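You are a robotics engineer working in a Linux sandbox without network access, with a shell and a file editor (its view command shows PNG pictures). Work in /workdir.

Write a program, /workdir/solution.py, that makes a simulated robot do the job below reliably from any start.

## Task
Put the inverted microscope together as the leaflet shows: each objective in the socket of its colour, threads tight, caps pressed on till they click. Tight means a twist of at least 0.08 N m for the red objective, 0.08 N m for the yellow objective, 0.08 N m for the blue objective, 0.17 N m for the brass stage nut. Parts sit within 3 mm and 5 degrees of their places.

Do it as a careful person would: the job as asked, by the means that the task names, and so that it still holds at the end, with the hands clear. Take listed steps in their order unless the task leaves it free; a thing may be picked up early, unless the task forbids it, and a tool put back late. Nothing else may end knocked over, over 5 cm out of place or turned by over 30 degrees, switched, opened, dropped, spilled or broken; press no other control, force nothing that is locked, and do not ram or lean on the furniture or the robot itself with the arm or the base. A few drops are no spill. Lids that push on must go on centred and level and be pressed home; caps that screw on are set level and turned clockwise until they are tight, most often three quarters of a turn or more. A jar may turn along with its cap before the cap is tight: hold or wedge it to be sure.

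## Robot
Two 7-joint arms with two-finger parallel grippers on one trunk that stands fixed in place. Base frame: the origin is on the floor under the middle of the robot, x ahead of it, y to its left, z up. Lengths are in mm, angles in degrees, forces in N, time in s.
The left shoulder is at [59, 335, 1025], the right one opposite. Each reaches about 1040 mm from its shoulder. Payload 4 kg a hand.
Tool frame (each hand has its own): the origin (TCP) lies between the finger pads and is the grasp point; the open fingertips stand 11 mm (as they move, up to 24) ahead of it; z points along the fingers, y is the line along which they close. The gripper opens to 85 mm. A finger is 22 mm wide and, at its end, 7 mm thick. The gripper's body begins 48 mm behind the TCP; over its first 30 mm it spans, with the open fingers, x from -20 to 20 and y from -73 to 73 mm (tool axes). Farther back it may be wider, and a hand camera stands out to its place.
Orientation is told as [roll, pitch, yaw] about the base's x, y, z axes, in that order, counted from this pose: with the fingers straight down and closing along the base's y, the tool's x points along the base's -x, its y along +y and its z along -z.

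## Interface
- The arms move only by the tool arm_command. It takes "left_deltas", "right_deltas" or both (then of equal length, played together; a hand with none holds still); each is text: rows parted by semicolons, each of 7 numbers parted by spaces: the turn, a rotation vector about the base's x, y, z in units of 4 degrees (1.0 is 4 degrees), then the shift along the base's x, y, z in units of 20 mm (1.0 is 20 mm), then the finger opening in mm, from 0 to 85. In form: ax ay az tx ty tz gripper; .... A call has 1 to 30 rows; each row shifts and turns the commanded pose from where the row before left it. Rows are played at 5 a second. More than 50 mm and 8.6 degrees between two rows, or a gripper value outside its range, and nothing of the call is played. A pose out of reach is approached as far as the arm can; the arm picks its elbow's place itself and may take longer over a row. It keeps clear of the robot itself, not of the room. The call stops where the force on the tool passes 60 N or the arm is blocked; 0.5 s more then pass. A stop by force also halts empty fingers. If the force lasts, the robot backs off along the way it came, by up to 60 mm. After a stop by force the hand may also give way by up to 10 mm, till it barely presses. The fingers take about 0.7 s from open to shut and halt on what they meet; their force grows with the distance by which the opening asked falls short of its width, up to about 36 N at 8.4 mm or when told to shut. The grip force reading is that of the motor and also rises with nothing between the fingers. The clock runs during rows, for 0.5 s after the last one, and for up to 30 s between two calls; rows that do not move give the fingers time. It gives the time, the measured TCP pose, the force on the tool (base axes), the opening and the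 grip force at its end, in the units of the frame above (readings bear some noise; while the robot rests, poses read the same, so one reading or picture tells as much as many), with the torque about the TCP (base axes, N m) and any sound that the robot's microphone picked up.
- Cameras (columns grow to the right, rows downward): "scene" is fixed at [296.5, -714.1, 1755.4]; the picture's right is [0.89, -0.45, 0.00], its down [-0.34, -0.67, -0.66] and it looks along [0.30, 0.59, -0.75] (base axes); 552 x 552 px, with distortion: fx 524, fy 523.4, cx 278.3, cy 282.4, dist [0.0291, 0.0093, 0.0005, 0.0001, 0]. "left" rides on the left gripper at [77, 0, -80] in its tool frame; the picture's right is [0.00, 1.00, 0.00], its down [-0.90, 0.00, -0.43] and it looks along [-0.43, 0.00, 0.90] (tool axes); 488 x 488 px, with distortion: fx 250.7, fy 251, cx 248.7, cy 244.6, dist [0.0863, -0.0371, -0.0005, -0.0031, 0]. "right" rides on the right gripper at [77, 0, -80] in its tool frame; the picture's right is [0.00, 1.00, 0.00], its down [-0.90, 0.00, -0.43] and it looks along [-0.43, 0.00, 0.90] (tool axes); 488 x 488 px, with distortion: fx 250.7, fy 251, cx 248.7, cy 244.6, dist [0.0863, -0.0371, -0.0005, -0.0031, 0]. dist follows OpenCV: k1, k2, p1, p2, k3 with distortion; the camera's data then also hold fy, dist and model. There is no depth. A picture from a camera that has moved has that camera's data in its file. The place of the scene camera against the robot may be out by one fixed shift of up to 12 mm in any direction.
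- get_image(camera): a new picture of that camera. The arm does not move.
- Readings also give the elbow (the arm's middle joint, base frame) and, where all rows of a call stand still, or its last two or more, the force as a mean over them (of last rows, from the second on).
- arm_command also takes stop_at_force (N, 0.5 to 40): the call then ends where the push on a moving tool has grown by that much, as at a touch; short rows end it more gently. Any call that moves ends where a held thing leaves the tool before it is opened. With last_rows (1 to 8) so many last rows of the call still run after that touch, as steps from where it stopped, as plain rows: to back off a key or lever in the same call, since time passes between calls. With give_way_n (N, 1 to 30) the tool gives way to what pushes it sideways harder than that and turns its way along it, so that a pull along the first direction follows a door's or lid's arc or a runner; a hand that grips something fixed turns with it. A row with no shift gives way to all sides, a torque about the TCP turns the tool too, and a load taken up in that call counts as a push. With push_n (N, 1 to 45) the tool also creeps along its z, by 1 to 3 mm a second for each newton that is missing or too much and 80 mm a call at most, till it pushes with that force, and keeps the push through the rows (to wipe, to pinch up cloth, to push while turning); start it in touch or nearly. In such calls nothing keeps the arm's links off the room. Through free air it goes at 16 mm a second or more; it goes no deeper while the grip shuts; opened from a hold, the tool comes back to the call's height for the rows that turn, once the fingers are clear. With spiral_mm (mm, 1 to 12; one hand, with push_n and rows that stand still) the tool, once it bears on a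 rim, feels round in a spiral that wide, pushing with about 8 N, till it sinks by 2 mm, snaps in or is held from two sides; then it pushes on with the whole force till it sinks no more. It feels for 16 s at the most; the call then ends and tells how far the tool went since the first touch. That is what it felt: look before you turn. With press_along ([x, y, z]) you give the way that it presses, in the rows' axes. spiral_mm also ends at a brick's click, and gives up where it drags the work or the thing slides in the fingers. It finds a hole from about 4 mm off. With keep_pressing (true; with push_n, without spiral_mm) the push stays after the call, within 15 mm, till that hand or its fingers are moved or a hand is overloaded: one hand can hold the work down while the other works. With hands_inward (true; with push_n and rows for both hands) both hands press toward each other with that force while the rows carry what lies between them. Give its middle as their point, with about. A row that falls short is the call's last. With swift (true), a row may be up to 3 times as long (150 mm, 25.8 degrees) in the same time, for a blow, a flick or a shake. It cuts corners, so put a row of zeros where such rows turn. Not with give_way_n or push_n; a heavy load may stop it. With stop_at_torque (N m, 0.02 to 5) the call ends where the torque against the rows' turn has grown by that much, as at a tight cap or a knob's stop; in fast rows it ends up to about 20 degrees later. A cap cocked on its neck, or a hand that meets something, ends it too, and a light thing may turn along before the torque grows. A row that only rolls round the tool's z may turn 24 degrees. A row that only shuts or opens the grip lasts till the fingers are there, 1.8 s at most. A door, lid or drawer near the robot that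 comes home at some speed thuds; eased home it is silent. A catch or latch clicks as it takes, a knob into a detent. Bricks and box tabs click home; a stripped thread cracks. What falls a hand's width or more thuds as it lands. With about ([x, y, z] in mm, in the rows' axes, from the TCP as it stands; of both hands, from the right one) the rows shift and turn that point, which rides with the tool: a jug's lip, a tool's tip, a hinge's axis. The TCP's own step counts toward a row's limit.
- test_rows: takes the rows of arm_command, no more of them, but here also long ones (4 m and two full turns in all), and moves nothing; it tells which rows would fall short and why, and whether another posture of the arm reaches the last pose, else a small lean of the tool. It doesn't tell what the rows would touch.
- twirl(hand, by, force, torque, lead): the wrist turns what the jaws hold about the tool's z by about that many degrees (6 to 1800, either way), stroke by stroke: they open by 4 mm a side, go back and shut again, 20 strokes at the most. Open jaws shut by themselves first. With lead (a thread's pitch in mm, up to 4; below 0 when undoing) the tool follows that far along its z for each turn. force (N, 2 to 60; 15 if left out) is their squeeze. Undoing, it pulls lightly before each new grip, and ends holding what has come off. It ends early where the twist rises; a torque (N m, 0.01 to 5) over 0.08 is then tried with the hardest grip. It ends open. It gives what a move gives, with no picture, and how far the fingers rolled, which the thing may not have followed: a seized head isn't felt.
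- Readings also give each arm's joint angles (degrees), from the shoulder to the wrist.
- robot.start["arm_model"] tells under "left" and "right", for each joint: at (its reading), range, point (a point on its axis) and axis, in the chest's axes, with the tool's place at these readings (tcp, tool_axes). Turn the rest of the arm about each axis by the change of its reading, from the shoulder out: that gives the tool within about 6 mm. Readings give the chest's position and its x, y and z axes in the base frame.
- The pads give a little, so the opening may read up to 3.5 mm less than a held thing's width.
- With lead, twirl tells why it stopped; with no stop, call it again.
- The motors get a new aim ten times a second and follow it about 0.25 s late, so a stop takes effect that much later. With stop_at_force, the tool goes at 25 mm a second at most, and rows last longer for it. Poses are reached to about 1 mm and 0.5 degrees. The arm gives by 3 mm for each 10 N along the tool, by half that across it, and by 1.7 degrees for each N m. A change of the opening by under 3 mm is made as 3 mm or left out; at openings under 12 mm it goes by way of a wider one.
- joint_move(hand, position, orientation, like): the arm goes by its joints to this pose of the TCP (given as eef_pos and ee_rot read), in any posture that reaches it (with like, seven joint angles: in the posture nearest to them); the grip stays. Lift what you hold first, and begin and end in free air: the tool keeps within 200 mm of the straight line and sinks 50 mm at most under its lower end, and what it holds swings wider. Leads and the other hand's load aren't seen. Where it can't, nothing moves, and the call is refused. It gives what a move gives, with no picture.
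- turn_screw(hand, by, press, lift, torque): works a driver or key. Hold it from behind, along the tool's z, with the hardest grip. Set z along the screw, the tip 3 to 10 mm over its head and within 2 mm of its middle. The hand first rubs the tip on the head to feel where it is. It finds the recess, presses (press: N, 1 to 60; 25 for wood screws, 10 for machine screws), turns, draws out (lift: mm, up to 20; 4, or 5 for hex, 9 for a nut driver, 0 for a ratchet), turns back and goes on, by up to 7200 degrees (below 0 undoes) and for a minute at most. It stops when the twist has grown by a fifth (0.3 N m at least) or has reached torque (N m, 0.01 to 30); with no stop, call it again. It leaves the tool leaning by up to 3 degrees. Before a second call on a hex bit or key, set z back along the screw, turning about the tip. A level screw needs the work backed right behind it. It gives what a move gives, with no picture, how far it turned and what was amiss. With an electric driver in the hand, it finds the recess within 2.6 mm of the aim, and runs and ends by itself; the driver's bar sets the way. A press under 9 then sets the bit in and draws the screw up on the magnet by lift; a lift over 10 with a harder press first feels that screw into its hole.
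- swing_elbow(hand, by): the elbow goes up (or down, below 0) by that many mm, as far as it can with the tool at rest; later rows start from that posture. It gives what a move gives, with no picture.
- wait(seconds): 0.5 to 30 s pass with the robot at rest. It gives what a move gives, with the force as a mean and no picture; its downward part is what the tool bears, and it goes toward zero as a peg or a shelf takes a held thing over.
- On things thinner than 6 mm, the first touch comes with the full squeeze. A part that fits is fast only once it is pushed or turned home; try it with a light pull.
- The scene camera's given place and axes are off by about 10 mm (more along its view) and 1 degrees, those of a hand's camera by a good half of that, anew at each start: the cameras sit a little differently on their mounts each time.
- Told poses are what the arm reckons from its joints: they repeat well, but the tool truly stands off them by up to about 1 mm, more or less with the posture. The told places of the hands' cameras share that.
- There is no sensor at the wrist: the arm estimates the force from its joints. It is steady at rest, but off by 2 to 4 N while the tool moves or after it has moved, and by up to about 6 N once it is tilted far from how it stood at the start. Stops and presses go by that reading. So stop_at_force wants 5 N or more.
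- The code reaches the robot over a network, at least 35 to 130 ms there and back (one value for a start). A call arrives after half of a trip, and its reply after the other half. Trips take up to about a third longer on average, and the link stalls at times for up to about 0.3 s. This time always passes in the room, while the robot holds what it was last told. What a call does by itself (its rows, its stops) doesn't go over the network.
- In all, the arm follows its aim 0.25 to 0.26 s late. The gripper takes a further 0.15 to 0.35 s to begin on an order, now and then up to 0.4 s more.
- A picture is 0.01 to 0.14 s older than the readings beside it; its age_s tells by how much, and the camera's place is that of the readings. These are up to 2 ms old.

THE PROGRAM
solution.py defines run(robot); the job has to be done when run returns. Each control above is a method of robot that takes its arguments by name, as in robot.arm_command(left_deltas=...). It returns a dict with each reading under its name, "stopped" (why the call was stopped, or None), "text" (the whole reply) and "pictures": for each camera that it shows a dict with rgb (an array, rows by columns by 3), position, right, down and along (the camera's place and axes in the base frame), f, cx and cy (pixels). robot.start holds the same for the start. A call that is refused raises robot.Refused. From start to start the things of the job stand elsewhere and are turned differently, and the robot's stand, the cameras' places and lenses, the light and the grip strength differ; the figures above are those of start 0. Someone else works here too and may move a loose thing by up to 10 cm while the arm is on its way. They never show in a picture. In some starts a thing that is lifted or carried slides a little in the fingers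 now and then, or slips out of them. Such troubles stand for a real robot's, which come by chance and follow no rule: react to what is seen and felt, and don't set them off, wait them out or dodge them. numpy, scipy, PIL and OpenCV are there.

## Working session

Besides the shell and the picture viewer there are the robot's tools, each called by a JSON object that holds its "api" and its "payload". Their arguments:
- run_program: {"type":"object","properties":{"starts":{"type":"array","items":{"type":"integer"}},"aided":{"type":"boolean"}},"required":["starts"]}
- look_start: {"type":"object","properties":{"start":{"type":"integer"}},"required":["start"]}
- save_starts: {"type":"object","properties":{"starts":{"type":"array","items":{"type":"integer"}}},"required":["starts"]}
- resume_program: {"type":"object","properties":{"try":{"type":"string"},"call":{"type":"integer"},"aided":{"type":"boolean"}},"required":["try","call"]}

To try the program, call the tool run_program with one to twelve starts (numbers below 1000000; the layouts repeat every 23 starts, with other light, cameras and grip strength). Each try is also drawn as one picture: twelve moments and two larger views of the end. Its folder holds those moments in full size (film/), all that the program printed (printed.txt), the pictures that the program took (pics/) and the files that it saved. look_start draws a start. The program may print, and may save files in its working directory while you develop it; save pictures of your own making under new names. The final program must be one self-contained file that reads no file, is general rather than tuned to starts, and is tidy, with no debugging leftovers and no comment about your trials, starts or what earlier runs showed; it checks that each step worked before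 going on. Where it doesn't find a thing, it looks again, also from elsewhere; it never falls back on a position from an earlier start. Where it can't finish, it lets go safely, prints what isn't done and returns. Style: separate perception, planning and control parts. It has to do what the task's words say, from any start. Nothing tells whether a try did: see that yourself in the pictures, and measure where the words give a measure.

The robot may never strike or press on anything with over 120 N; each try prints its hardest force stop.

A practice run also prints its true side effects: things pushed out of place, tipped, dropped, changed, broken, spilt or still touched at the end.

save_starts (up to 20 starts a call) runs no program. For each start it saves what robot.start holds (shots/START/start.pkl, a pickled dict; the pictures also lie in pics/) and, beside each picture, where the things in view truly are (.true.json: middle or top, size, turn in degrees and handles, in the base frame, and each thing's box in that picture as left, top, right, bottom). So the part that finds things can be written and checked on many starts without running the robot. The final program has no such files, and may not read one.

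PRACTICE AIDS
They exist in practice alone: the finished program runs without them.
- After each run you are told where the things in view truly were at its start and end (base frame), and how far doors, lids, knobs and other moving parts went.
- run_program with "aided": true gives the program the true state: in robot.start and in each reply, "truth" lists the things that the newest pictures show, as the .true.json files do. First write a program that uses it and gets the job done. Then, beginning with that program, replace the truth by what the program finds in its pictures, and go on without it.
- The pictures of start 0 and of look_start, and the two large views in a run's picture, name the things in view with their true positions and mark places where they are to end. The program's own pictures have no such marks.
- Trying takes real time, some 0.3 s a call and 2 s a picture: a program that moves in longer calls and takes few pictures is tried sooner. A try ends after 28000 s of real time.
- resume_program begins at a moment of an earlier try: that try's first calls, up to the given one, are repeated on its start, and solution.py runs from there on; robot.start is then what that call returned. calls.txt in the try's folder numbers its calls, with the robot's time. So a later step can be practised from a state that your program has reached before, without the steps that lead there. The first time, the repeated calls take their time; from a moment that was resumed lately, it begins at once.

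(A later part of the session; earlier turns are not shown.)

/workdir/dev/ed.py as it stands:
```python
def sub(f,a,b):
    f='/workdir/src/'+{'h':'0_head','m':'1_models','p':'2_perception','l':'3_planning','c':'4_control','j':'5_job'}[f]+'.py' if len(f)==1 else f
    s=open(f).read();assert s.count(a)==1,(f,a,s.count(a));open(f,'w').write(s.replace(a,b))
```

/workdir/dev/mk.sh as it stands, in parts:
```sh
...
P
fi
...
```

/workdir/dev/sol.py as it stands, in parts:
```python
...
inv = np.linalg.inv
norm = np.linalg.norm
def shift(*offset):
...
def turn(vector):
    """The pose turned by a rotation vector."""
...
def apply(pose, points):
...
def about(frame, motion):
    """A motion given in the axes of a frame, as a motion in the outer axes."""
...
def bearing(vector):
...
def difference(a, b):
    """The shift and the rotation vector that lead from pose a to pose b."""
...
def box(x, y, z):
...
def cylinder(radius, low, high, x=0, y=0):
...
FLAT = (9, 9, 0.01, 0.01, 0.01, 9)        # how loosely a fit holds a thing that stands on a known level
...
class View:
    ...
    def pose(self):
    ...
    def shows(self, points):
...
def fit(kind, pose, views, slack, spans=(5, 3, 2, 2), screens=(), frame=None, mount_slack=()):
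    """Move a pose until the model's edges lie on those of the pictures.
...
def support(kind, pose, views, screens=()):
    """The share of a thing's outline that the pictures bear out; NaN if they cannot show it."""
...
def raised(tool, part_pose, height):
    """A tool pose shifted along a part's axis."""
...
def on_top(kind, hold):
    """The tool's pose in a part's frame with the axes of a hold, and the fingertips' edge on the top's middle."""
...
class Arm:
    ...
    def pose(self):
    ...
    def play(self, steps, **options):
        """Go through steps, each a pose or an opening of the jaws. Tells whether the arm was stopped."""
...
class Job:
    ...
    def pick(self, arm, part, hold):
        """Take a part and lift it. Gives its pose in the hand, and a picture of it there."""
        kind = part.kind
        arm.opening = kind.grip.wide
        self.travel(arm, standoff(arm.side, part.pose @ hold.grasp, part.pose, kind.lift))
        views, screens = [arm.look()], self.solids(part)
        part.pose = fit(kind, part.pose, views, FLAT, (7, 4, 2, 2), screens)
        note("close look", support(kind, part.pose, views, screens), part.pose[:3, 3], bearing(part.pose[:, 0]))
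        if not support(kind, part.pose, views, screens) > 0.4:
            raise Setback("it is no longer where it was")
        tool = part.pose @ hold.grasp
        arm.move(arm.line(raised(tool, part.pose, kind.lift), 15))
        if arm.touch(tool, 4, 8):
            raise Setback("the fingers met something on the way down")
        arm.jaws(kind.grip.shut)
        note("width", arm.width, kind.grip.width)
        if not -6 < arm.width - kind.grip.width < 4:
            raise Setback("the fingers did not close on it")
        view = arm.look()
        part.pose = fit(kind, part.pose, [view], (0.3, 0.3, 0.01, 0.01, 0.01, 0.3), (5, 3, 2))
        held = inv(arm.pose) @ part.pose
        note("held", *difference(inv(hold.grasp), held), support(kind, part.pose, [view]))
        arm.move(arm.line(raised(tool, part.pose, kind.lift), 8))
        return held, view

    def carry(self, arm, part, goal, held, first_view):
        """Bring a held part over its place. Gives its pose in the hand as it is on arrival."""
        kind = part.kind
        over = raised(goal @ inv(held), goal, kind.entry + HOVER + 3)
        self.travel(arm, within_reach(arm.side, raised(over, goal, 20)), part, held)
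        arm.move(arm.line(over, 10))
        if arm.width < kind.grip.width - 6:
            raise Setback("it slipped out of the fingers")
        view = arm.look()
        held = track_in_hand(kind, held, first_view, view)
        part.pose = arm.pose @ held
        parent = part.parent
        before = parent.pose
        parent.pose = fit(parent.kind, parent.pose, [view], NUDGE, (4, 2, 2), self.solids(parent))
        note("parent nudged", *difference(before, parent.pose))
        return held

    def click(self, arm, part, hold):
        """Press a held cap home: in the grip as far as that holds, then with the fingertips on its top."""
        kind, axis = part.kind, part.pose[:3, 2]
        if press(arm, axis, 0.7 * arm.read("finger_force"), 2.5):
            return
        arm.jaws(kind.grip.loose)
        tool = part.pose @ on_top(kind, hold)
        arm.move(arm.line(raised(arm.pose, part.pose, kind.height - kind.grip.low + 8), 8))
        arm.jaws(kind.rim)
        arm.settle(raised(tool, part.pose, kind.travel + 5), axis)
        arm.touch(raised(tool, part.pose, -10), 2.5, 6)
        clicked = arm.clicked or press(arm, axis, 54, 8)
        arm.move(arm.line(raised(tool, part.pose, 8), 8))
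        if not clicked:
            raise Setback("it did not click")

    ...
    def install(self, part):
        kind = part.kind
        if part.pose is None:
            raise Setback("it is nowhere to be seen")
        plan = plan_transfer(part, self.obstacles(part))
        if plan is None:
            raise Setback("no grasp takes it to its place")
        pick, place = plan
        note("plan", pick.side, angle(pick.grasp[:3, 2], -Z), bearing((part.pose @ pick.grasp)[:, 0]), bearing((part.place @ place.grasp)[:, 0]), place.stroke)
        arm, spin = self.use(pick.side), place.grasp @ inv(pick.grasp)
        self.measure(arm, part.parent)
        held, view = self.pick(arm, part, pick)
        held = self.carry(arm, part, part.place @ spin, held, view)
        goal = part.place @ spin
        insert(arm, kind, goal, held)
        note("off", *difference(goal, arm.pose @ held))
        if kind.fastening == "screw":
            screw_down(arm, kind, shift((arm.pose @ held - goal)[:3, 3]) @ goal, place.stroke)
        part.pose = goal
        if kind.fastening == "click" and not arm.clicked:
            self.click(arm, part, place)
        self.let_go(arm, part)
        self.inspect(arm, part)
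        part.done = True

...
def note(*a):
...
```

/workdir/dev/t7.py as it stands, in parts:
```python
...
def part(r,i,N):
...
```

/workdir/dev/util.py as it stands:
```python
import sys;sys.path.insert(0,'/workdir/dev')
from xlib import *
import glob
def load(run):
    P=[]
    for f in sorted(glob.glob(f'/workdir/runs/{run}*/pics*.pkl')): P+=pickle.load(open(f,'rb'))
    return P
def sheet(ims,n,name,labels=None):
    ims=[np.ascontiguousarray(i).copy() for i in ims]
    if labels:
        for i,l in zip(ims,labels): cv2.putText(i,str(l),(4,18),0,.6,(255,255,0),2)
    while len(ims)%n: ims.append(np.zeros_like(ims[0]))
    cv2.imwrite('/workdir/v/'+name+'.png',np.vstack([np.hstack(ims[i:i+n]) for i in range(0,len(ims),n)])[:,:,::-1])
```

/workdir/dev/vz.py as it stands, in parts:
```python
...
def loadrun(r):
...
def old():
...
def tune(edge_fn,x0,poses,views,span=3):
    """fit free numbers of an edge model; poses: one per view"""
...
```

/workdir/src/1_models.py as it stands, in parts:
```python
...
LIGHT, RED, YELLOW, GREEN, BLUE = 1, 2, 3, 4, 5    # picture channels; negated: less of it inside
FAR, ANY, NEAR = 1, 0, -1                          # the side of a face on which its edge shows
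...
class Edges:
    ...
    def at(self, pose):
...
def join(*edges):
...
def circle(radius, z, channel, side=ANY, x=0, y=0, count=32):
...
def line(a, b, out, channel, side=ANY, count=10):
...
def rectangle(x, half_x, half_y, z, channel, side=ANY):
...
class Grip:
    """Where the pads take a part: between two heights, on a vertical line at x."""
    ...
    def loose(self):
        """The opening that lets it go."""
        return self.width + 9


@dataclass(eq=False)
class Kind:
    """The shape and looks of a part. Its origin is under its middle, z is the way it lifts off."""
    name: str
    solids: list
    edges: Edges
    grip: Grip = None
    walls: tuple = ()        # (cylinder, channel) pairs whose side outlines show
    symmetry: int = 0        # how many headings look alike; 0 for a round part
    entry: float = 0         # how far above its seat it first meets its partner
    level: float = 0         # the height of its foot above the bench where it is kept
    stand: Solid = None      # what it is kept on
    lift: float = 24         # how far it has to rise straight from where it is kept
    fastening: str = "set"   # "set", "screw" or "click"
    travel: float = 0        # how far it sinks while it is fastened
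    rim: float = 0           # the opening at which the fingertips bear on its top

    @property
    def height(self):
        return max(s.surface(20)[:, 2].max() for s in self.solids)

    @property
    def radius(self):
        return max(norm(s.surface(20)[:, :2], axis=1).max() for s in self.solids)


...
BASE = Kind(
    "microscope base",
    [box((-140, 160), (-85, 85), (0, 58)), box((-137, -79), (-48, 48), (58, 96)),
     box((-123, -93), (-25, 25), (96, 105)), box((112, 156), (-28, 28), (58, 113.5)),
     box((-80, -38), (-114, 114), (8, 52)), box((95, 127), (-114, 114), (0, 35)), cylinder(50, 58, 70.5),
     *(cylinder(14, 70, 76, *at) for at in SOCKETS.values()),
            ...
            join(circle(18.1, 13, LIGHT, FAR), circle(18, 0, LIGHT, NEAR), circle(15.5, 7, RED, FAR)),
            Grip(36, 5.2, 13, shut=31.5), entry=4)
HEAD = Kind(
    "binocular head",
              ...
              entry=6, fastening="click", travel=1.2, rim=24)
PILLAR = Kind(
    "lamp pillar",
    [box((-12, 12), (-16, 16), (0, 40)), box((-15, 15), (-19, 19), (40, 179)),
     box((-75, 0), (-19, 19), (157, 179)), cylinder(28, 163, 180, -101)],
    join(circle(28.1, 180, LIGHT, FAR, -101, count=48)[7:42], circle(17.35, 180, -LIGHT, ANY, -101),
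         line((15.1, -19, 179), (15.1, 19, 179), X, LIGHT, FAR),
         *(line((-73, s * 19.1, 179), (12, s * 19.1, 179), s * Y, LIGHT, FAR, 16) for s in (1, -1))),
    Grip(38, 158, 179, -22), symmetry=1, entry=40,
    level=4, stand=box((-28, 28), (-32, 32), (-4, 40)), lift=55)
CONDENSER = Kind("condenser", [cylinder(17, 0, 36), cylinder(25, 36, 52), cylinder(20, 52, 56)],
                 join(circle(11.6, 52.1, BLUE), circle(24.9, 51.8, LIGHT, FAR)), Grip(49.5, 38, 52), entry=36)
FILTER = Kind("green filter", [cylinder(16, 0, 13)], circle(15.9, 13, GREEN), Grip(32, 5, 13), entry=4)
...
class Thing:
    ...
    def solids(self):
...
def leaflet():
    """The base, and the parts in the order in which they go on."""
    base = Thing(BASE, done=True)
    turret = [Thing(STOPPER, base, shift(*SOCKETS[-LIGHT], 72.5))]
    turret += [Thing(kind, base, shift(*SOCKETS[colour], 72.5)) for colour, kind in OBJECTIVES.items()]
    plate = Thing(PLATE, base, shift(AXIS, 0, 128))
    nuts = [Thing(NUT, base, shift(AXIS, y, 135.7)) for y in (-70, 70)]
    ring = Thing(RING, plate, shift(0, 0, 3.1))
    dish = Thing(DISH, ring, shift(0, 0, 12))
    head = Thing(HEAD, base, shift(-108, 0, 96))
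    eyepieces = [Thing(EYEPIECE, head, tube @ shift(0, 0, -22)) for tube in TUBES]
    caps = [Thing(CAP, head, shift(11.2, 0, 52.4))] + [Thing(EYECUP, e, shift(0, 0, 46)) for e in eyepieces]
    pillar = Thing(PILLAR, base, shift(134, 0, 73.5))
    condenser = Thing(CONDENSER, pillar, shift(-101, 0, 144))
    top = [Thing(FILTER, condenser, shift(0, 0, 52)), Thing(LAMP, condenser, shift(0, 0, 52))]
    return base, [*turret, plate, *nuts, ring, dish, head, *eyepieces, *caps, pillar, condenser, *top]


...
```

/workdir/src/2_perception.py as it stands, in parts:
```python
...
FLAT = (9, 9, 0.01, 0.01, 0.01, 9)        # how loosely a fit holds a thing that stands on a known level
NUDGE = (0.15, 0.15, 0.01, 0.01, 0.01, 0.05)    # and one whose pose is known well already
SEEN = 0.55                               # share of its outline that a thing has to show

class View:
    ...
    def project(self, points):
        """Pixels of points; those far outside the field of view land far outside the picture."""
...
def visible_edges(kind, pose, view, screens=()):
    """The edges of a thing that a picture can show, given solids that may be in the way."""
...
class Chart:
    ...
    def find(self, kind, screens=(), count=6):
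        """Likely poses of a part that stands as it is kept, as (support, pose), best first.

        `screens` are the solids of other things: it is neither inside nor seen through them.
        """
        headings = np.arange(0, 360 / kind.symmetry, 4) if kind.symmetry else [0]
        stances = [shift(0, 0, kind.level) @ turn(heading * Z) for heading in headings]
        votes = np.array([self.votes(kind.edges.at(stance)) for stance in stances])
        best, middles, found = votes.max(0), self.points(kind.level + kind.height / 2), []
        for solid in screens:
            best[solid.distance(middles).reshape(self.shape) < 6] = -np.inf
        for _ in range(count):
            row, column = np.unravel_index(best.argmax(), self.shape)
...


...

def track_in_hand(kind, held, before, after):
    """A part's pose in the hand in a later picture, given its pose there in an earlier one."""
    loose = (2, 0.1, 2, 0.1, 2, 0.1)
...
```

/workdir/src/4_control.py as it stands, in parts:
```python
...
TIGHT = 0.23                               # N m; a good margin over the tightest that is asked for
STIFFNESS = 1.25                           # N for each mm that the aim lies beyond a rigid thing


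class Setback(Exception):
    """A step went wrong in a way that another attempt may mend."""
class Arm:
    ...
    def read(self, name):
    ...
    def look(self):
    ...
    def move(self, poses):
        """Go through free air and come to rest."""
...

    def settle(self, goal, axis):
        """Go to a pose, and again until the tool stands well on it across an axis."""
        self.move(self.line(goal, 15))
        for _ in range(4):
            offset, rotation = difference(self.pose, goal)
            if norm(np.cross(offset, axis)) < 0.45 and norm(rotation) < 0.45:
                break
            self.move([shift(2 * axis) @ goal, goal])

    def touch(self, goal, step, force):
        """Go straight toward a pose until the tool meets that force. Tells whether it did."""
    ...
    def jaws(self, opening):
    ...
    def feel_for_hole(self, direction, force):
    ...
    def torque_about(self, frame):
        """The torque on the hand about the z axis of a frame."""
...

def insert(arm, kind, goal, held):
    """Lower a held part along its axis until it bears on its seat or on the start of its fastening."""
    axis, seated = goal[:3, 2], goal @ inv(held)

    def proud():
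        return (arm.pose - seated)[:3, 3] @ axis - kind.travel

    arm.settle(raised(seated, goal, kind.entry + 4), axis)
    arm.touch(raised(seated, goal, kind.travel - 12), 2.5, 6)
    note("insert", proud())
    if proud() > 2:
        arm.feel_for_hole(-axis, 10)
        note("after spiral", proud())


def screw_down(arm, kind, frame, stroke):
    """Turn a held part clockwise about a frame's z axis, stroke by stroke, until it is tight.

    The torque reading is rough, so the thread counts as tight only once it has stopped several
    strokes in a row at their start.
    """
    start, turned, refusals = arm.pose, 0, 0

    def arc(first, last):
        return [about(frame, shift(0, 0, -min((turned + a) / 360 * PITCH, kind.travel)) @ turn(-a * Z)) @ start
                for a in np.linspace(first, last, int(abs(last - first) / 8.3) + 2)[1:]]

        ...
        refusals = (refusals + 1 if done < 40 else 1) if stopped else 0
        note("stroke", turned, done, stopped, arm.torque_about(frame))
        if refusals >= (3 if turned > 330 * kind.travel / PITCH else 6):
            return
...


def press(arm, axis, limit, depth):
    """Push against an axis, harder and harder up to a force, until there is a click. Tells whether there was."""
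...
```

View /workdir/v/a.png

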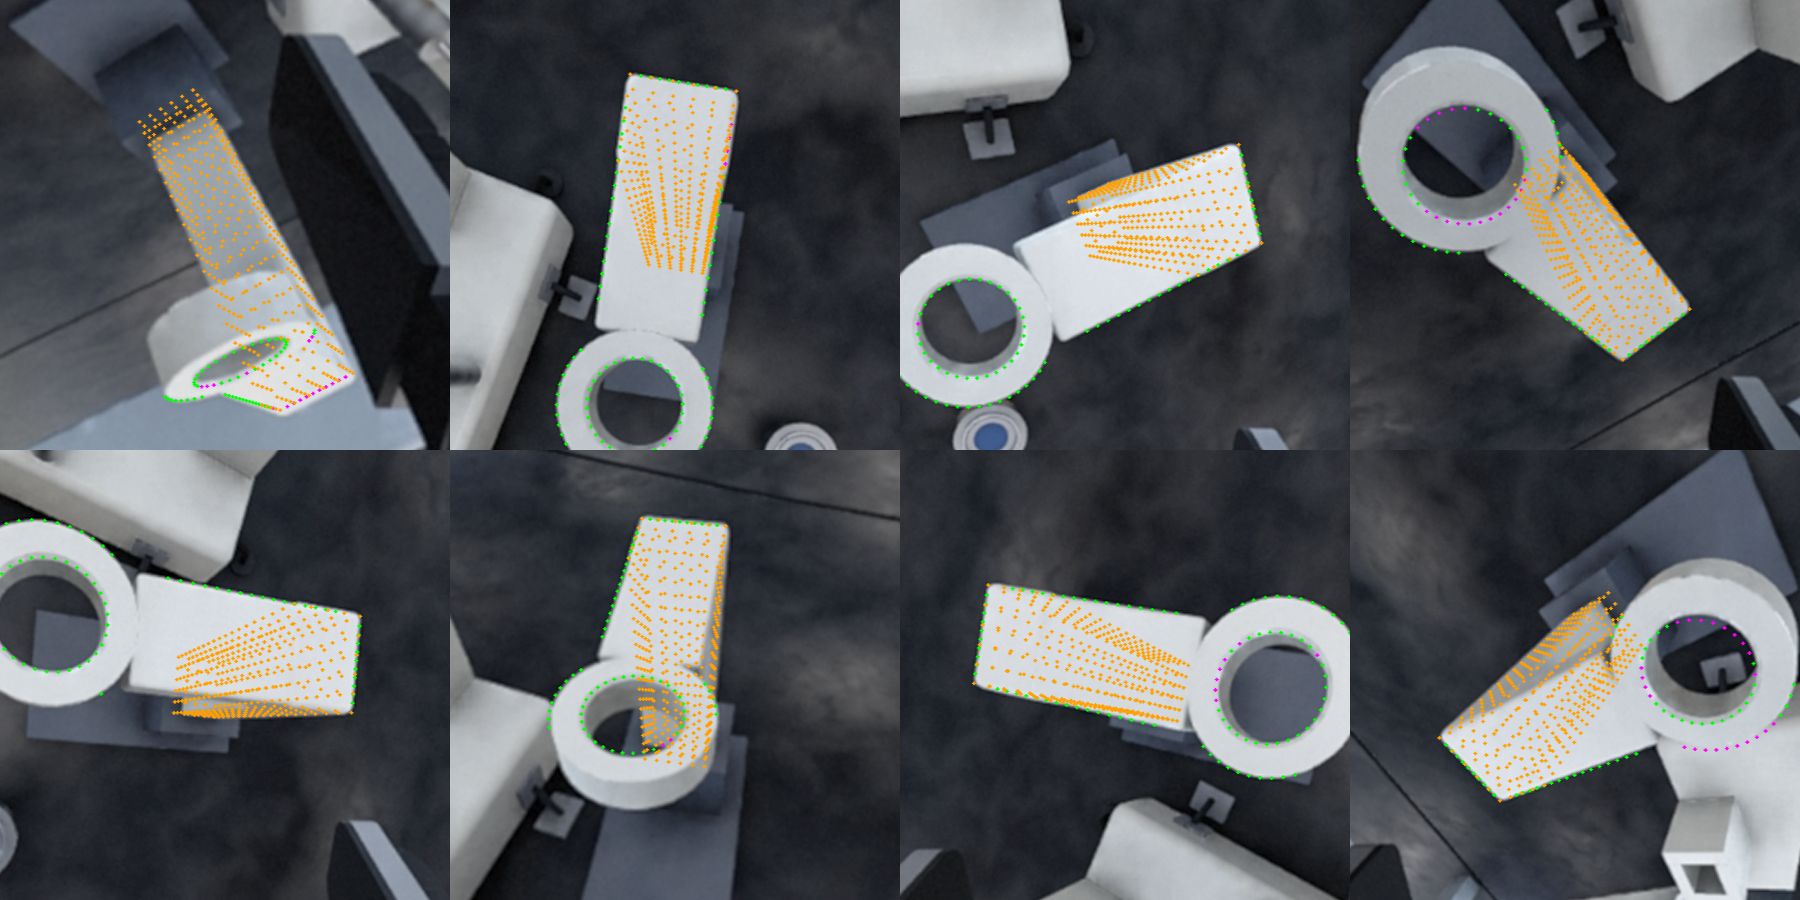

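View /workdir/v/b.png

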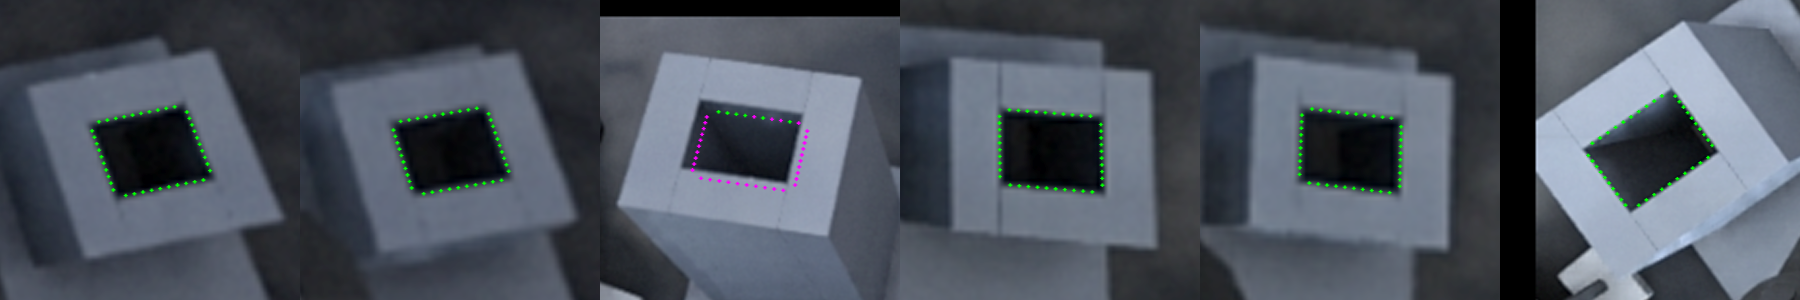

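```bash
cd /workdir/dev && cat > t10.py <<'E'
from vz import *
H=Kind('h',[box((-22,22),(-26,26),(0,44))],rectangle(0,12.4,16.4,50,-LIGHT),symmetry=2)
hs={}
for r in('013_start0','013_start2'):
    P,S,V=loadrun(r);N=[p['n'] for p in P if p['tag'][:2] in('15','16','17','18')]
    p=fit(PILLAR,S[15]['things'][16][0],[V[N[0]]],FLAT);vs=[V[n] for n in N[2:]];vs=[v for v in vs if v.shows(apply(p,[(0,0,44)]))[0]]
    h=fit(H,p,vs,(9,9,9,.01,.01,9),(8,5,3,2,2));print(r,h[:3,3],(inv(p)@h)[:3,3],difference(p,h)[1],[round(float(support(H,h,[v])),2) for v in vs]);hs[r]=h
    tune(lambda a,b:rectangle(0,a,b,50,-LIGHT),[12.2,16.2],[h]*len(vs),vs)
    tune(lambda a,b:rectangle(0,a,b,50,LIGHT,FAR),[24,28],[h]*len(vs),vs)
P,V=old();p=hs['013_start0'].copy();p[2,3]=904
vs=[V(i) for i in range(0,58)];vs=[v for v in vs if v.shows(apply(p,[(-100,0,180),(0,0,180)])).any() and norm(v.pose[:3,3]-apply(p,(-50,0,180)))<300 and v.pose[2,3]>1130];print(len(vs))
ps=[p]*len(vs)
tune(lambda x,y,z,r,ri:join(circle(r,z,LIGHT,FAR,x,y,48)[7:42],circle(ri,z,-LIGHT,ANY,x,y)),[-102,0,179,28,17.3],ps,vs,5)
tune(lambda xb,y,z,w,w2,y2,z2:join(line((xb,-17,z),(xb,17,z),X,LIGHT,FAR),*[line((-14,y+s*w2,z),(12,y+s*w2,z),s*Y,LIGHT,FAR) for s in(1,-1)],*[line((-73,y2+s*w,z2),(-18,y+s*w,z),s*Y,LIGHT,FAR) for s in(1,-1)]),[14,0,179,19,20,0,179],ps,vs,4)
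for r in('013_start0','013_start2'):
    P,S,V=loadrun(r);B=S[15]['things'][0][0]
    for h in('left','right'):
        vs=[V[q['n']] for q in P if q['cam']==h and q['n']<S[15]['n']+5];vs=[v for v in vs if v.shows(apply(B,[(134,0,113)]))[0]];K=replace(BASE,edges=rectangle(134,12.1,16.1,113.5,-LIGHT));vs=[v for v in vs if support(K,B,[v])>.7];print(r,h,len(vs))
        tune(lambda x,y,a,b,z:rectangle(x,a,b,z,-LIGHT).at(shift(0,y,0)),[134,0,12.1,16.1,113.5],[B]*len(vs),vs)
E
python t10.py;  sed -n '/== 15/,/== 16/p' ../runs/013_start2/log.txt | head -18 | cut -c1-200
```

```text
013_start0 [ 792.15 -193.97  903.77] [ 1.36  0.5  -0.3 ] [ 0.    0.   -0.16] [1.0, 1.0, 0.65, 0.17, 1.0, 1.0, 1.0, 1.0, 1.0, 1.0]
tune [11.77 16.17] 363 0.17
tune [28.45 32.23] 180 0.16
013_start2 [790.08  50.51 903.92] [ 1.01  1.2  -0.11] [ 0.    0.   -0.08] [1.0, 1.0, 1.0, 1.0, 1.0, 1.0, 1.0, 1.0, 1.0]
tune [12.19 16.27] 360 0.14
tune [28.4  32.27] 179 0.19
8
tune [-102.69   -0.45  178.17   28.36   17.12] 426 0.26
tune [ 13.82  -0.31 178.79  19.21  20.06  -0.46 177.55] 280 0.22
013_start0 left 17
tune [134.01   0.02  12.04  15.96 113.77] 652 0.26
013_start0 right 1
tune [187.65   2.03  14.3   19.17  70.35] 40 0.12
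013_start2 left 21
tune [133.95  -0.12  12.15  16.09 113.65] 824 0.2
013_start2 right 8
tune [133.55  -0.52  11.9   15.89 114.09] 320 0.16
== 15 lamp pillar
507 1272.6 r 24  [450.2,-480.6,1199.5] [-0.1,14.7,165.2] F [0.2,1.3,0.0] T [-0.11,0.17,-0.07] w 44.3 0.0 q [22,4,51,77,-6,85,12] 
508 1277.7 l 19  [738.2,42.9,1171.0] [0.0,35.0,-173.4] F [2.5,-1.2,0.7] T [0.05,0.41,0.03] w 53.9 0.0 q [29,43,-6,29,26,79,-38] 
509 picture left
510 1279.3 l 4  [759.4,46.3,1141.8] [0.0,35.0,-173.3] F [2.7,-1.4,-0.5] T [0.07,0.32,0.14] w 53.9 0.0 q [28,45,-6,30,26,76,-38] 
511 1282.7 l 14 {'stop_at_force': 8} [759.7,46.0,1087.4] [0.0,35.1,-173.3] F [2.5,-0.4,0.9] T [0.06,0.31,0.05] w 53.9 0.2 q [28,44,-5,43,27,65,-43] 
512 1284.6 l 1  [759.7,45.9,1088.0] [0.1,35.1,-173.7] F [2.0,0.1,0.2] T [-0.03,0.2,0.03] w 40.0 36.8 q [28,43,-5,44,26,65,-42] 
513 picture left
514 1286.9 l 8  [759.5,45.9,1141.8] [-0.1,35.0,-173.8] F [2.0,-2.3,-3.9] T [0.01,0.23,0.09] w 40.0 36.8 q [28,45,-5,30,25,76,-37] 
515 1291.3 l 14  [735.9,230.3,1229.7] [0.1,35.1,-169.4] F [3.7,-1.8,-6.3] T [0.18,0.37,0.19] w 40.0 37.0 q [10,32,-10,39,21,77,-27] 
516 1293.4 l 4  [736.4,230.0,1206.2] [0.1,35.1,-169.4] F [3.0,-0.8,-6.3] T [-0.07,0.31,0.07] w 40.0 37.5 q [10,30,-10,46,22,72,-29] 
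517 picture left
518 1294.7 l 2  [735.5,230.1,1199.9] [0.1,35.1,-169.4] F [3.4,-0.4,-7.1] T [0.04,0.34,0.11] w 40.0 36.6 q [10,30,-10,48,22,71,-29] 
519 1296.3 l 22 {'stop_at_force': 6} [735.7,229.9,1196.1] [0.1,35.2,-169.4] F [3.7,-0.7,-3.9] T [-0.13,0.42,0.01] w 40.0 36.9 q [10,30,-10,49,22,69,-29] {'stopped': "stopped in row 5 (left hand): the 
520 1313.5 l 2 {'push_n': 10,'spiral_mm': 4} [733.6,225.5,1195.0] [-0.4,35.7,-167.6] F [2.6,-0.6,3.4] T [0.32,0.33,0.18] w 40.0 36.8 q [12,30,-8,49,23,70,-32] {'the left tool went since the first touc
521 1314.9 l 4  [732.0,226.1,1194.7] [-0.1,36.1,-167.5] F [1.3,-0.8,10.0] T [0.35,0.38,0.15] w 40.0 37.5 q [12,29,-8,51,23,68,-33] 
522 1316.5 l 4  [731.5,226.3,1194.4] [0.0,36.7,-167.4] F [-0.7,-0.4,18.2] T [0.42,0.36,0.17] w 40.0 36.8 q [12,29,-7,52,23,67,-33] 
523 1317.5 l 2  [730.8,226.7,1194.1] [0.2,37.1,-167.3] F [-0.9,-0.3,20.6] T [0.45,0.23,0.2] w 40.0 36.3 q [12,28,-7,53,23,66,-34] 
```

```bash
cd /workdir/dev && cat > e.py <<'E'
from ed import sub
s=open('../src/1_models.py').read()
a=s.index('PILLAR = Kind(');b=s.index('CONDENSER = ')
s=s[:a]+'''PILLAR = Kind(
    "lamp pillar",
    [box((-12, 12), (-16, 16), (0, 50)), box((-15, 15), (-20, 20), (50, 179)),
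     box((-75, 0), (-19, 19), (157, 179)), cylinder(28, 162, 179, -101)],
    join(circle(28.3, 179, LIGHT, FAR, -101, count=48)[7:42], circle(17.15, 179, -LIGHT, ANY, -101),
         line((15.3, -20, 178.7), (15.3, 20, 178.7), X, LIGHT, FAR, 14),
         *(line((a, s * y, 178.6), (b, s * y, 178.6), s * Y, LIGHT, FAR)
           for s in (1, -1) for a, b, y in ((-75, -15, 19.2), (-15, 13, 20.1)))),
    Grip(38, 158, 179, -34, lean=60), symmetry=1, entry=50,
    level=4, sag=0.5, stand=box((-29, 29), (-33, 33), (-4, 50)), lift=62)
'''+s[b:]
open('../src/1_models.py','w').write(s)
sub('m','shift(134, 0, 73.5)','shift(134, 0, 63.6)')
sub('m','shift(-101, 0, 144)','shift(-101, 0, 143)')
sub('m','shut=31.5),\n              entry=6','shut=26),\n              entry=6')
sub('m','''    stand: Solid = None ''','''    sag: float = 0           # how far the play of its socket lets it lean toward -x
    stand: Solid = None ''')
sub('p','shift(0, 0, kind.level) @ turn(heading * Z) for','shift(0, 0, kind.level) @ turn(heading * Z) @ turn(-kind.sag * Y) for')
s=open('../src/2_perception.py').read()
a=s.index('def track_in_hand')
s=s[:a]+'''def along_pads(motion):
    """What remains of a motion in the tool's frame when the pads keep a part centred and square."""
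    offset, rotation = difference(np.eye(4), motion)
    return shift(offset * [1, 0, 1]) @ turn(rotation * Y)


def track_in_hand(kind, held, before, after):
    """A part's pose in the hand in a later picture, given its pose there in an earlier one; None if it is gone."""
    slack, pads = (1, 1, 3, 0.3, 2, 0.3), shift(0, 0, 15)
    then, now = (inv(view.tool) @ fit(kind, view.tool @ held, [view], slack, spans, frame=view.tool @ pads)
                 for view, spans in ((before, (3, 2, 2)), (after, (12, 8, 5, 3, 2, 2))))
    slide = along_pads(now @ inv(then))
    points = visible_edges(kind, after.tool @ then, after).point
    moved = norm(after.project(apply(about(after.tool, slide), points)) - after.project(points), axis=1)
    note("in hand", np.median(moved), *difference(held, slide @ held), support(kind, before.tool @ then, [before]), support(kind, after.tool @ now, [after]))
    if not support(kind, after.tool @ now, [after]) > 0.35:
        return None
    return held if np.median(moved) < 1.5 else slide @ held


'''
open('../src/2_perception.py','w').write(s)
sub('c','''    def settle(self, goal, axis):
        """Go to a pose, and again until the tool stands well on it across an axis."""
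        self.move(self.line(goal, 15))
        for _ in range(4):
            offset, rotation = difference(self.pose, goal)
            if norm(np.cross(offset, axis)) < 0.45 and norm(rotation) < 0.45:
                break
            self.move([shift(2 * axis) @ goal, goal])
''','''    def settle(self, goal, held):
        """Bring a frame that rides on the tool to a pose, and again until it stands well on that pose's z axis."""
        tool = goal @ inv(held)
        self.move(self.line(tool, 15))
        for _ in range(4):
            offset, rotation = difference(self.pose @ held, goal)
            if norm(np.cross(offset, goal[:3, 2])) < 0.45 and norm(rotation) < 0.5:
                break
            self.move([raised(tool, goal, 2), tool])
''')
s=open('../src/4_control.py').read()
a=s.index('def insert');b=s.index('def screw_down')
s=s[:a]+'''def insert(arm, kind, goal, held):
    """Lower a held part along its axis until it bears on its seat or on the start of its fastening.

    Where it lands on the rim, a short part is slid round until it drops in. A long one would only
    tilt in the fingers, so it is lifted and tried again a little to the side.
    """
    axis = goal[:3, 2]

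    def proud():
        return (arm.pose @ held - goal)[:3, 3] @ axis - kind.travel

    for aside in PECKS:
        arm.settle(goal @ shift(*aside, kind.entry + 4), held)
        arm.touch(goal @ shift(*aside, kind.travel - 12) @ inv(held), 2.5, 6)
        note("insert", proud(), (inv(goal) @ arm.pose @ held)[:2, 3])
        if proud() > 2 and (kind.grip.low < 50 or proud() < kind.entry - 5):
            arm.feel_for_hole(-axis, 12)
            note("after spiral", proud(), (inv(goal) @ arm.pose @ held)[:2, 3])
        if proud() < -6:
            raise Setback("it met nothing where its seat should be")
        if proud() < 3:
            return
    raise Setback("it does not go in")


'''+s[b:]
s=s.replace('''rigid thing
''','''rigid thing
PECKS = [(0, 0)] + [point[:2] for r, count in ((1.2, 6), (2.4, 10)) for point in circle(r, 0, 0, count=count).point]
''',1)
open('../src/4_control.py','w').write(s)
sub('j','''        if not -6 < arm.width - kind.grip.width < 4:''','''        if not kind.grip.least < arm.width < kind.grip.width + 4:''')
sub('m','''        return self.width + 9
''','''        return self.width + 9

    @property
    def least(self):
        """An opening under this one means that the jaws are empty."""
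        return self.shut or self.width - 6
''')
sub('j','''        held = inv(arm.pose) @ part.pose
''','''        held = along_pads(inv(arm.pose) @ part.pose @ hold.grasp) @ inv(hold.grasp)
''')
sub('j','note("width", arm.width, kind.grip.width)','note("width", arm.width, arm.read("finger_force"))')
sub('j','''        if arm.width < kind.grip.width - 6:
            raise Setback("it slipped out of the fingers")
        view = arm.look()
        held = track_in_hand(kind, held, first_view, view)
''','''        view = arm.look()
        held = track_in_hand(kind, held, first_view, view)
        if held is None or arm.width < kind.grip.least:
            raise Setback("it slipped out of the fingers")
''')
sub('j','''        parent = part.parent
        before = parent.pose
        parent.pose = fit(parent.kind, parent.pose, [view], NUDGE, (4, 2, 2), self.solids(parent))
        note("parent nudged", *difference(before, parent.pose))
''','')
sub('p','''NUDGE = (0.15, 0.15, 0.01, 0.01, 0.01, 0.05)    # and one whose pose is known well already
''','')
sub('j','''        tool = part.pose @ on_top(kind, hold)
        arm.move(arm.line(raised(arm.pose, part.pose, kind.height - kind.grip.low + 8), 8))
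        arm.jaws(kind.rim)
        arm.settle(raised(tool, part.pose, kind.travel + 5), axis)
        arm.touch(raised(tool, part.pose, -10), 2.5, 6)
        clicked = arm.clicked or press(arm, axis, 54, 8)
''','''        tool = part.pose @ on_top(kind, hold)
        arm.move(arm.line(raised(arm.pose, part.pose, kind.height - kind.grip.low + 8), 8))
        arm.jaws(kind.rim)
        arm.settle(part.pose @ shift(0, 0, kind.travel + 5), inv(tool) @ part.pose)
        arm.touch(raised(tool, part.pose, -10), 2.5, 6)
        note("top", (arm.pose - tool)[:3, 3] @ axis, arm.look())
        on_it = (arm.pose - tool)[:3, 3] @ axis > -3.5
        clicked = arm.clicked or (on_it and press(arm, axis, 54, 8))
''')
sub('j','''        part.pose = goal
''','''        part.pose = goal @ turn(-kind.sag * Y)
''')
sub('j','''        note("off", *difference(goal, arm.pose @ held))
''','')
sub('c','''        note("stroke", turned, done, stopped, arm.torque_about(frame))
''','''        note("stroke", turned, done) if refusals > 1 else 0
''')
sub('j','''        note("close look", support(kind, part.pose, views, screens), part.pose[:3, 3], bearing(part.pose[:, 0]))
''','''        note("close look", support(kind, part.pose, views, screens), part.pose[:3, 3])
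''')
E
python e.py; ./mk.sh 013_start0 13 "press_all()"
```

```text
-rw-r--r-- 1 agent agent 16234135 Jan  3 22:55 solution.pyruns/013_start0/all.pkl resume at call 516
```

```bash
cd /workdir; sed -n '510,520p' runs/013_start0/calls.txt | cut -c1-120; head -3 runs/013_start0/calls.txt | cut -c1-150; grep -n '^516' runs/013_start0/log.txt
```

```text
510 1313.2 s arm_command
511 1314.6 s arm_command
512 1315.9 s arm_command
513 1316.8 s arm_command
514 1318.2 s arm_command
515 1320.0 s arm_command
516 1320.0 s get_image
517 1325.6 s arm_command
518 1325.7 s get_image
519 1327.1 s arm_command
520 1328.9 s arm_command
1 8.0 s joint_move
2 15.4 s joint_move
3 15.5 s get_image
529:516 picture right
```

{"api": "resume_program", "payload": {"try": "013_start0", "call": 516, "aided": true}}

```text
start 0: the program ran to its end; ended at 1359 s after 27 calls; force stops 0; side effects: none; picture: runs/014_start0/film.png
truly, at the start (base frame, mm): stage plate middle [681.0, 239.0, 925.0], turned -106.0 degrees; blue dish ring middle [758.0, 406.0, 908.0], turned -99.0 degrees; pink culture dish middle [802.0, 294.0, 906.0], turned -91.0 degrees; binocular head middle [535.0, -158.0, 941.0], turned -87.0 degrees; eyepiece middle [586.0, -276.0, 926.0], turned -67.0 degrees; eyepiece middle [591.0, -340.0, 926.0], turned -80.0 degrees; lamp pillar middle [734.0, -197.0, 994.0], turned -87.0 degrees; condenser middle [663.0, -305.0, 928.0], turned -88.0 degrees; green filter middle [500.0, -455.0, 906.0], turned -124.0 degrees; red objective middle [571.0, 271.0, 923.0], turned -95.0 degrees; yellow objective middle [567.0, 222.0, 927.0], turned -95.0 degrees; blue objective middle [576.0, 321.0, 931.0], turned -95.0 degrees; black socket stopper middle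 [562.0, 172.0, 916.0], turned -95.0 degrees; brass stage nut middle [581.0, 376.0, 908.0], turned -99.0 degrees; brass stage nut middle [679.0, 421.0, 908.0], turned -106.0 degrees; grey eyecup middle [512.0, -371.0, 908.0], turned -91.0 degrees
truly, at the end (base frame, mm): stage plate middle [686.0, -8.0, 1039.0], turned -99.0 degrees; blue dish ring middle [687.0, -8.0, 1039.0], turned -130.0 degrees; pink culture dish middle [687.0, -9.0, 1049.0], turned -111.0 degrees; binocular head middle [532.0, 17.0, 1037.0], turned -100.0 degrees; eyepiece middle [493.0, -8.0, 1071.0], turned -57.0 degrees; eyepiece middle [503.0, 53.0, 1071.0], turned -67.0 degrees; lamp pillar middle [734.0, -197.0, 994.0], turned -87.0 degrees; condenser middle [663.0, -305.0, 928.0], turned -88.0 degrees; green filter middle [500.0, -455.0, 906.0], turned -124.0 degrees; red objective middle [659.0, 29.0, 989.0], turned -98.0 degrees; yellow objective middle [687.0, -8.0, 993.0], turned -71.0 degrees; blue objective middle [649.0, -36.0, 997.0], turned -84.0 degrees; black socket stopper middle [621.0, 2.0, 982.0], turned -105.0 degrees; brass stage nut middle [675.0, -77.0, 1044.0], turned -167.0 degrees; brass stage nut middle [698.0, 61.0, 1044.0], turned -110.0 degrees; grey eyecup middle [486.0, 56.0, 1092.0], turned -79.0 degrees
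== 13 grey eyecup call 516 t 1320.0 real 0
   plan right 10.00 0.85 32.47 0
   close look 0.98 [ 513.22 -371.98  900.06]
   width 26.90 2.5
   held [-0.2   0.    0.28] [-0.  0.  0.] 0.71
   in hand 0.40 [-0.36  0.   -0.2 ] [ 0.   -1.39 -0.  ] 0.76 0.81
   insert 0.43 [-0.14 -0.09]
   press -0.22 13.52 False
   press -1.12 21.75 False
   top 2.48 <<run_path>.View object at 0x7f2fac103c50>
   press -0.89 12.19 False
   press -1.91 21.58 False
     ! 541 {'heard': 'snap'}
   press -2.90 31.37 True
     ! 543 {'stopped in row 3 (right hand)': 'the held thing left the tool; the commanded pose is now the measured one'}
e 1239, in install
    self.click(arm, part, place)
  File "solution.py", line 1203, in click
    arm.move(arm.line(raised(tool, part.pose, 8), 8))
  File "solution.py", line 919, in move
    raise Setback(f"the {self.side} arm was stopped: {self.reading['stopped']}")
<run_path>.Setback: the right arm was stopped: stopped in row 3 (right hand): the held thing left the tool; the commanded pose is now the measured one

END t 1359.2 real 41 cpu 4 calls 543 pics 4
```

```bash
cd /workdir; cut -c1-175 runs/014_start0/log.txt | sed 's/ q \[.*//' | sed -n '5,30p'; cd dev; python - <<'E'
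from vz import *
P,S,V=loadrun('014');sheet([cv2.resize(V[p['n']].p['rgb'][180:420,120:360],(400,400),interpolation=cv2.INTER_CUBIC) for p in P],4,'a')
E
```

```text
520 1329.0 r 6 {'stop_at_force': 8} [509.9,-372.1,926.7] [0.0,9.7,-179.1] F [0.6,0.7,0.2] T [-0.02,0.24,0.11] w 50.9 0.0
521 1330.4 r 1  [510.0,-372.2,927.2] [0.2,10.0,-179.1] F [1.0,1.3,1.1] T [-0.06,0.27,0.16] w 26.9 2.5
522 picture right
523 1331.9 r 4  [510.1,-372.0,950.9] [0.2,10.1,-179.1] F [0.8,-0.3,-3.3] T [0.18,0.21,-0.04] w 26.9 2.3
524 1338.1 r 27  [449.3,61.9,1131.3] [26.1,43.0,-147.9] F [-1.1,1.0,-0.9] T [0.05,-0.2,0.08] w 26.9 2.5
525 1339.2 r 3  [461.7,59.3,1115.9] [26.1,43.0,-147.3] F [-1.4,1.8,0.1] T [-0.08,0.17,0.08] w 33.6 23.9
526 picture right
527 1340.3 r 2  [465.3,58.9,1111.2] [26.1,43.0,-147.3] F [-1.5,1.7,0.7] T [-0.03,0.19,0.12] w 34.8 30.1
528 1341.5 r 3  [465.3,59.0,1111.6] [26.1,43.0,-147.3] F [-0.4,0.8,-0.2] T [0.02,0.07,0.19] w 34.8 30.7
529 1343.3 r 9 {'stop_at_force': 6} [470.7,57.6,1105.2] [26.1,43.1,-147.3] F [-1.7,0.7,1.1] T [-0.12,0.29,0.13] w 34.8 30.8
530 1344.7 r 4  [471.0,58.0,1105.1] [26.0,43.4,-147.7] F [-10.1,-0.7,9.4] T [0.02,0.2,0.16] w 34.8 30.6
531 1345.8 r 3  [471.7,58.1,1104.5] [26.2,43.7,-147.5] F [-16.4,-1.9,15.1] T [-0.05,0.13,0.05] w 34.8 31.4
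532 1346.8 r 2  [471.8,57.7,1104.9] [26.1,43.6,-147.5] F [-4.0,1.2,1.4] T [0.08,0.11,-0.02] w 34.8 30.9
533 1347.8 r 1  [471.9,57.6,1103.8] [26.1,43.6,-147.5] F [-1.4,1.5,0.4] T [-0.13,0.1,0.04] w 43.9 0.1
534 1349.1 r 4  [458.8,60.1,1120.0] [26.1,43.6,-147.5] F [0.2,0.7,-1.8] T [0.04,0.0,0.1] w 43.9 0.0
535 1350.4 r 1  [458.9,60.1,1119.9] [26.1,43.6,-147.5] F [0.2,0.6,-1.7] T [0.04,0.0,0.1] w 24.0 0.0
536 1351.3 r 2  [467.1,63.1,1123.7] [25.9,42.9,-147.6] F [-2.4,1.4,-1.0] T [0.01,-0.11,0.04] w 24.0 0.0
537 1352.9 r 7 {'stop_at_force': 6} [470.0,63.8,1122.2] [25.9,43.0,-147.6] F [-2.6,1.3,1.2] T [0.01,0.11,0.05] w 24.0 0.0
538 picture right
539 1354.3 r 4  [470.4,63.6,1121.4] [25.8,43.2,-147.5] F [-9.2,0.7,8.2] T [-0.06,0.15,0.01] w 24.0 0.8
540 1355.7 r 4  [471.2,64.5,1120.6] [25.8,43.3,-147.4] F [-16.2,-0.2,14.8] T [-0.18,0.31,-0.09] w 25.2 2.8
541 1357.0 r 4  [471.6,64.8,1119.6] [25.9,43.5,-147.3] F [-23.1,-1.8,22.1] T [-0.23,0.3,-0.03] w 25.9 5.6
542 1358.2 r 3  [471.1,65.2,1121.5] [25.9,43.1,-147.5] F [-4.1,0.6,2.9] T [0.02,0.11,-0.06] w 23.5 0.1
543 1359.2 r 3  [466.9,63.9,1126.0] [25.9,43.1,-148.1] F [-0.3,2.6,-0.2] T [0.05,0.23,-0.11] w 24.0 0.1
```

View /workdir/v/a.png

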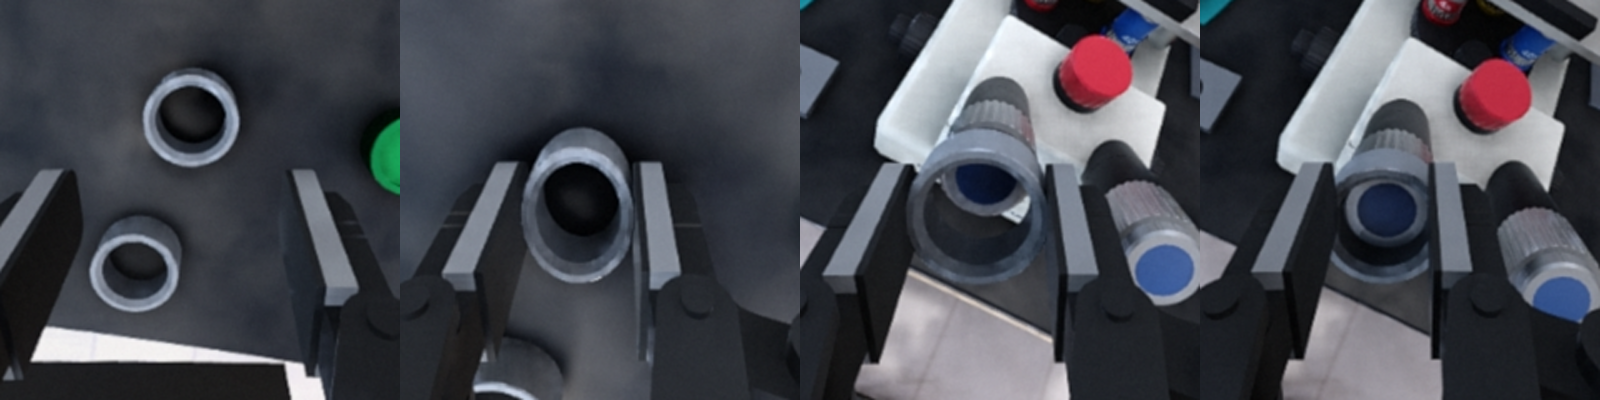

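```bash
cd /workdir/dev && cat > e.py <<'E'
from ed import sub
sub('j','''        arm.move(arm.line(raised(tool, part.pose, 8), 8))
''','''        arm.play(arm.line(raised(tool, part.pose, 8), 8))
''')
sub('j',' @ axis, arm.look())',' @ axis)')
sub('m','rim=24','rim=22')
E
python e.py; ./mk.sh 013_start0 13 "press_all()"
```

```text
-rw-r--r-- 1 agent agent 16234123 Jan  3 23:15 solution.pyruns/013_start0/all.pkl resume at call 516
```

{"api": "resume_program", "payload": {"try": "013_start0", "call": 516, "aided": true}}

```text
start 0: the program ran to its end; ended at 1556 s after 139 calls; force stops 0; side effects: none; picture: runs/015_start0/film.png
truly, at the start (base frame, mm): stage plate middle [681.0, 239.0, 925.0], turned -106.0 degrees; blue dish ring middle [758.0, 406.0, 908.0], turned -99.0 degrees; pink culture dish middle [802.0, 294.0, 906.0], turned -91.0 degrees; binocular head middle [535.0, -158.0, 941.0], turned -87.0 degrees; eyepiece middle [586.0, -276.0, 926.0], turned -67.0 degrees; eyepiece middle [591.0, -340.0, 926.0], turned -80.0 degrees; lamp pillar middle [734.0, -197.0, 994.0], turned -87.0 degrees; condenser middle [663.0, -305.0, 928.0], turned -88.0 degrees; green filter middle [500.0, -455.0, 906.0], turned -124.0 degrees; red objective middle [571.0, 271.0, 923.0], turned -95.0 degrees; yellow objective middle [567.0, 222.0, 927.0], turned -95.0 degrees; blue objective middle [576.0, 321.0, 931.0], turned -95.0 degrees; black socket stopper middle [562.0, 172.0, 916.0], turned -95.0 degrees; brass stage nut middle [581.0, 376.0, 908.0], turned -99.0 degrees; brass stage nut middle [679.0, 421.0, 908.0], turned -106.0 degrees; grey eyecup middle [512.0, -371.0, 908.0], turned -91.0 degrees
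truly, at the end (base frame, mm): stage plate middle [686.0, -8.0, 1039.0], turned -99.0 degrees; blue dish ring middle [687.0, -8.0, 1039.0], turned -130.0 degrees; pink culture dish middle [687.0, -9.0, 1049.0], turned -111.0 degrees; lamp pillar middle [729.0, -15.0, 1054.0], turned -99.0 degrees; condenser middle [685.0, -8.0, 1133.0], turned -79.0 degrees; black socket stopper middle [621.0, 2.0, 982.0], turned -105.0 degrees; brass stage nut middle [675.0, -77.0, 1044.0], turned -167.0 degrees; brass stage nut middle [698.0, 61.0, 1044.0], turned -110.0 degrees; lamp house middle [684.0, -8.0, 1181.0], turned -63.0 degrees; lens holder middle [569.0, 246.0, 905.0], turned -95.0 degrees; stage rest middle [681.0, 239.0, 907.0], turned -106.0 degrees
1.09] [ 0.   -1.22  0.  ] 0.67 0.83
   insert 0.15 [1.1  0.05]
   press -0.64 15.10 False
     ! 560 {'heard': 'snap'}
   press -1.32 20.04 True
   inspect 0.70 [-0.03 -0.55  0.05] [ 0.01 -0.   -0.01]
   TRUTH [485.0, 55.0, 1092.0] [1071.0, 1113.0] tilt 40 yaw -75.0 mine [ 476.34   -5.91 1090.99] 1085.4
== 15 lamp pillar call 564 t 1405.9 real 131
   plan right 45.00 2.73 -9.17 0
   close look 0.99 [ 790.66 -194.33  904.07]
   width 37.90 35.5
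   held [-0.1   0.   -0.35] [ 0.  -0.1 -0. ] 0.97
   in hand 0.34 [0.08 0.   0.09] [ 0.   -0.01  0.  ] 0.97 0.95
   insert 46.61 [-0.4  -0.29]
   insert 0.54 [1.55 0.17]
   press -0.50 5.40 False
   press -0.70 13.10 False
   press -1.00 19.60 False
   inspect 0.95 [ 0.84 -0.33  0.01] [-0.    0.    0.01]
   TRUTH [730.0, -15.0, 1054.0] [965.0, 1144.0] tilt 0 yaw -99.0 mine [ 787.24  -24.14 1053.09] 963.6
== 16 condenser call 588 t 1446.0 real 173
   plan right 30.00 10.87 21.06 0
   close look 1.00 [ 664.37 -304.93  900.07]
   width 49.20 35.3
   held [-0.42  0.    0.44] [ 0.  -0.2 -0. ] 1.00
   in hand 0.93 [ 0.02  0.   -2.06] [-0.   -1.43  0.  ] 1.00 0.48
   insert -0.24 [-1.18 -0.12]
   press -0.10 7.82 False
   press -0.30 14.61 False
   press -0.50 21.10 False
   inspect 0.69 [-1.36 -0.44 -0.01] [ 0. -0. -0.]
   TRUTH [685.0, -8.0, 1133.0] [1105.0, 1161.0] tilt 1 yaw -79.0 mine [ 685.43   -8.52 1133.66] 1105.7
== 17 green filter call 608 t 1478.7 real 208
   plan right 30.00 -9.15 21.06 0
   close look 1.00 [ 500.71 -456.28  900.07]
   width 31.90 35.2
   held [-0.37  0.   -0.19] [-0.  0. -0.] 1.00
   in hand 1.34 [-0.34  0.    1.15] [-0.    0.05  0.  ] 1.00 0.97
   insert -0.64 [-0.2   0.17]
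   press -0.00 7.01 False
   press -0.20 15.20 False
   press -0.89 20.89 False
   inspect 1.00 [-0.41 -0.28 -0.  ] [ 0. -0. -0.]
   TRUTH [684.0, -9.0, 1164.0] [1157.0, 1170.0] tilt 1 yaw -94.0 mine [ 684.75   -8.76 1164.15] 1157.7
== 18 lamp house call 631 t 1516.2 real 251
   plan right 30.00 -9.19 21.06 0
   close look 1.00 [ 615.23 -431.14  900.07]
   width 49.70 35.9
   held [-1.35  0.    0.1 ] [ 0.  -0.1  0. ] 1.00
   in hand 0.92 [-0.02  0.    0.37] [-0.   -0.01 -0.  ] 1.00 0.64
   insert 0.69 [-0.73 -0.2 ]
   press -0.40 8.29 False
   press -0.79 15.21 False
     ! 650 {'heard': 'snap'}
   press -1.50 20.67 True
   inspect 0.85 [-0.23 -0.46 -0.  ] [-0.    0.    0.01]
   TRUTH [684.0, -8.0, 1181.0] [1157.0, 1205.0] tilt 1 yaw -63.0 mine [ 684.83   -8.1  1180.3 ] 1157.7
END t 1556.4 real 299 cpu 13 calls 655 pics 24
```

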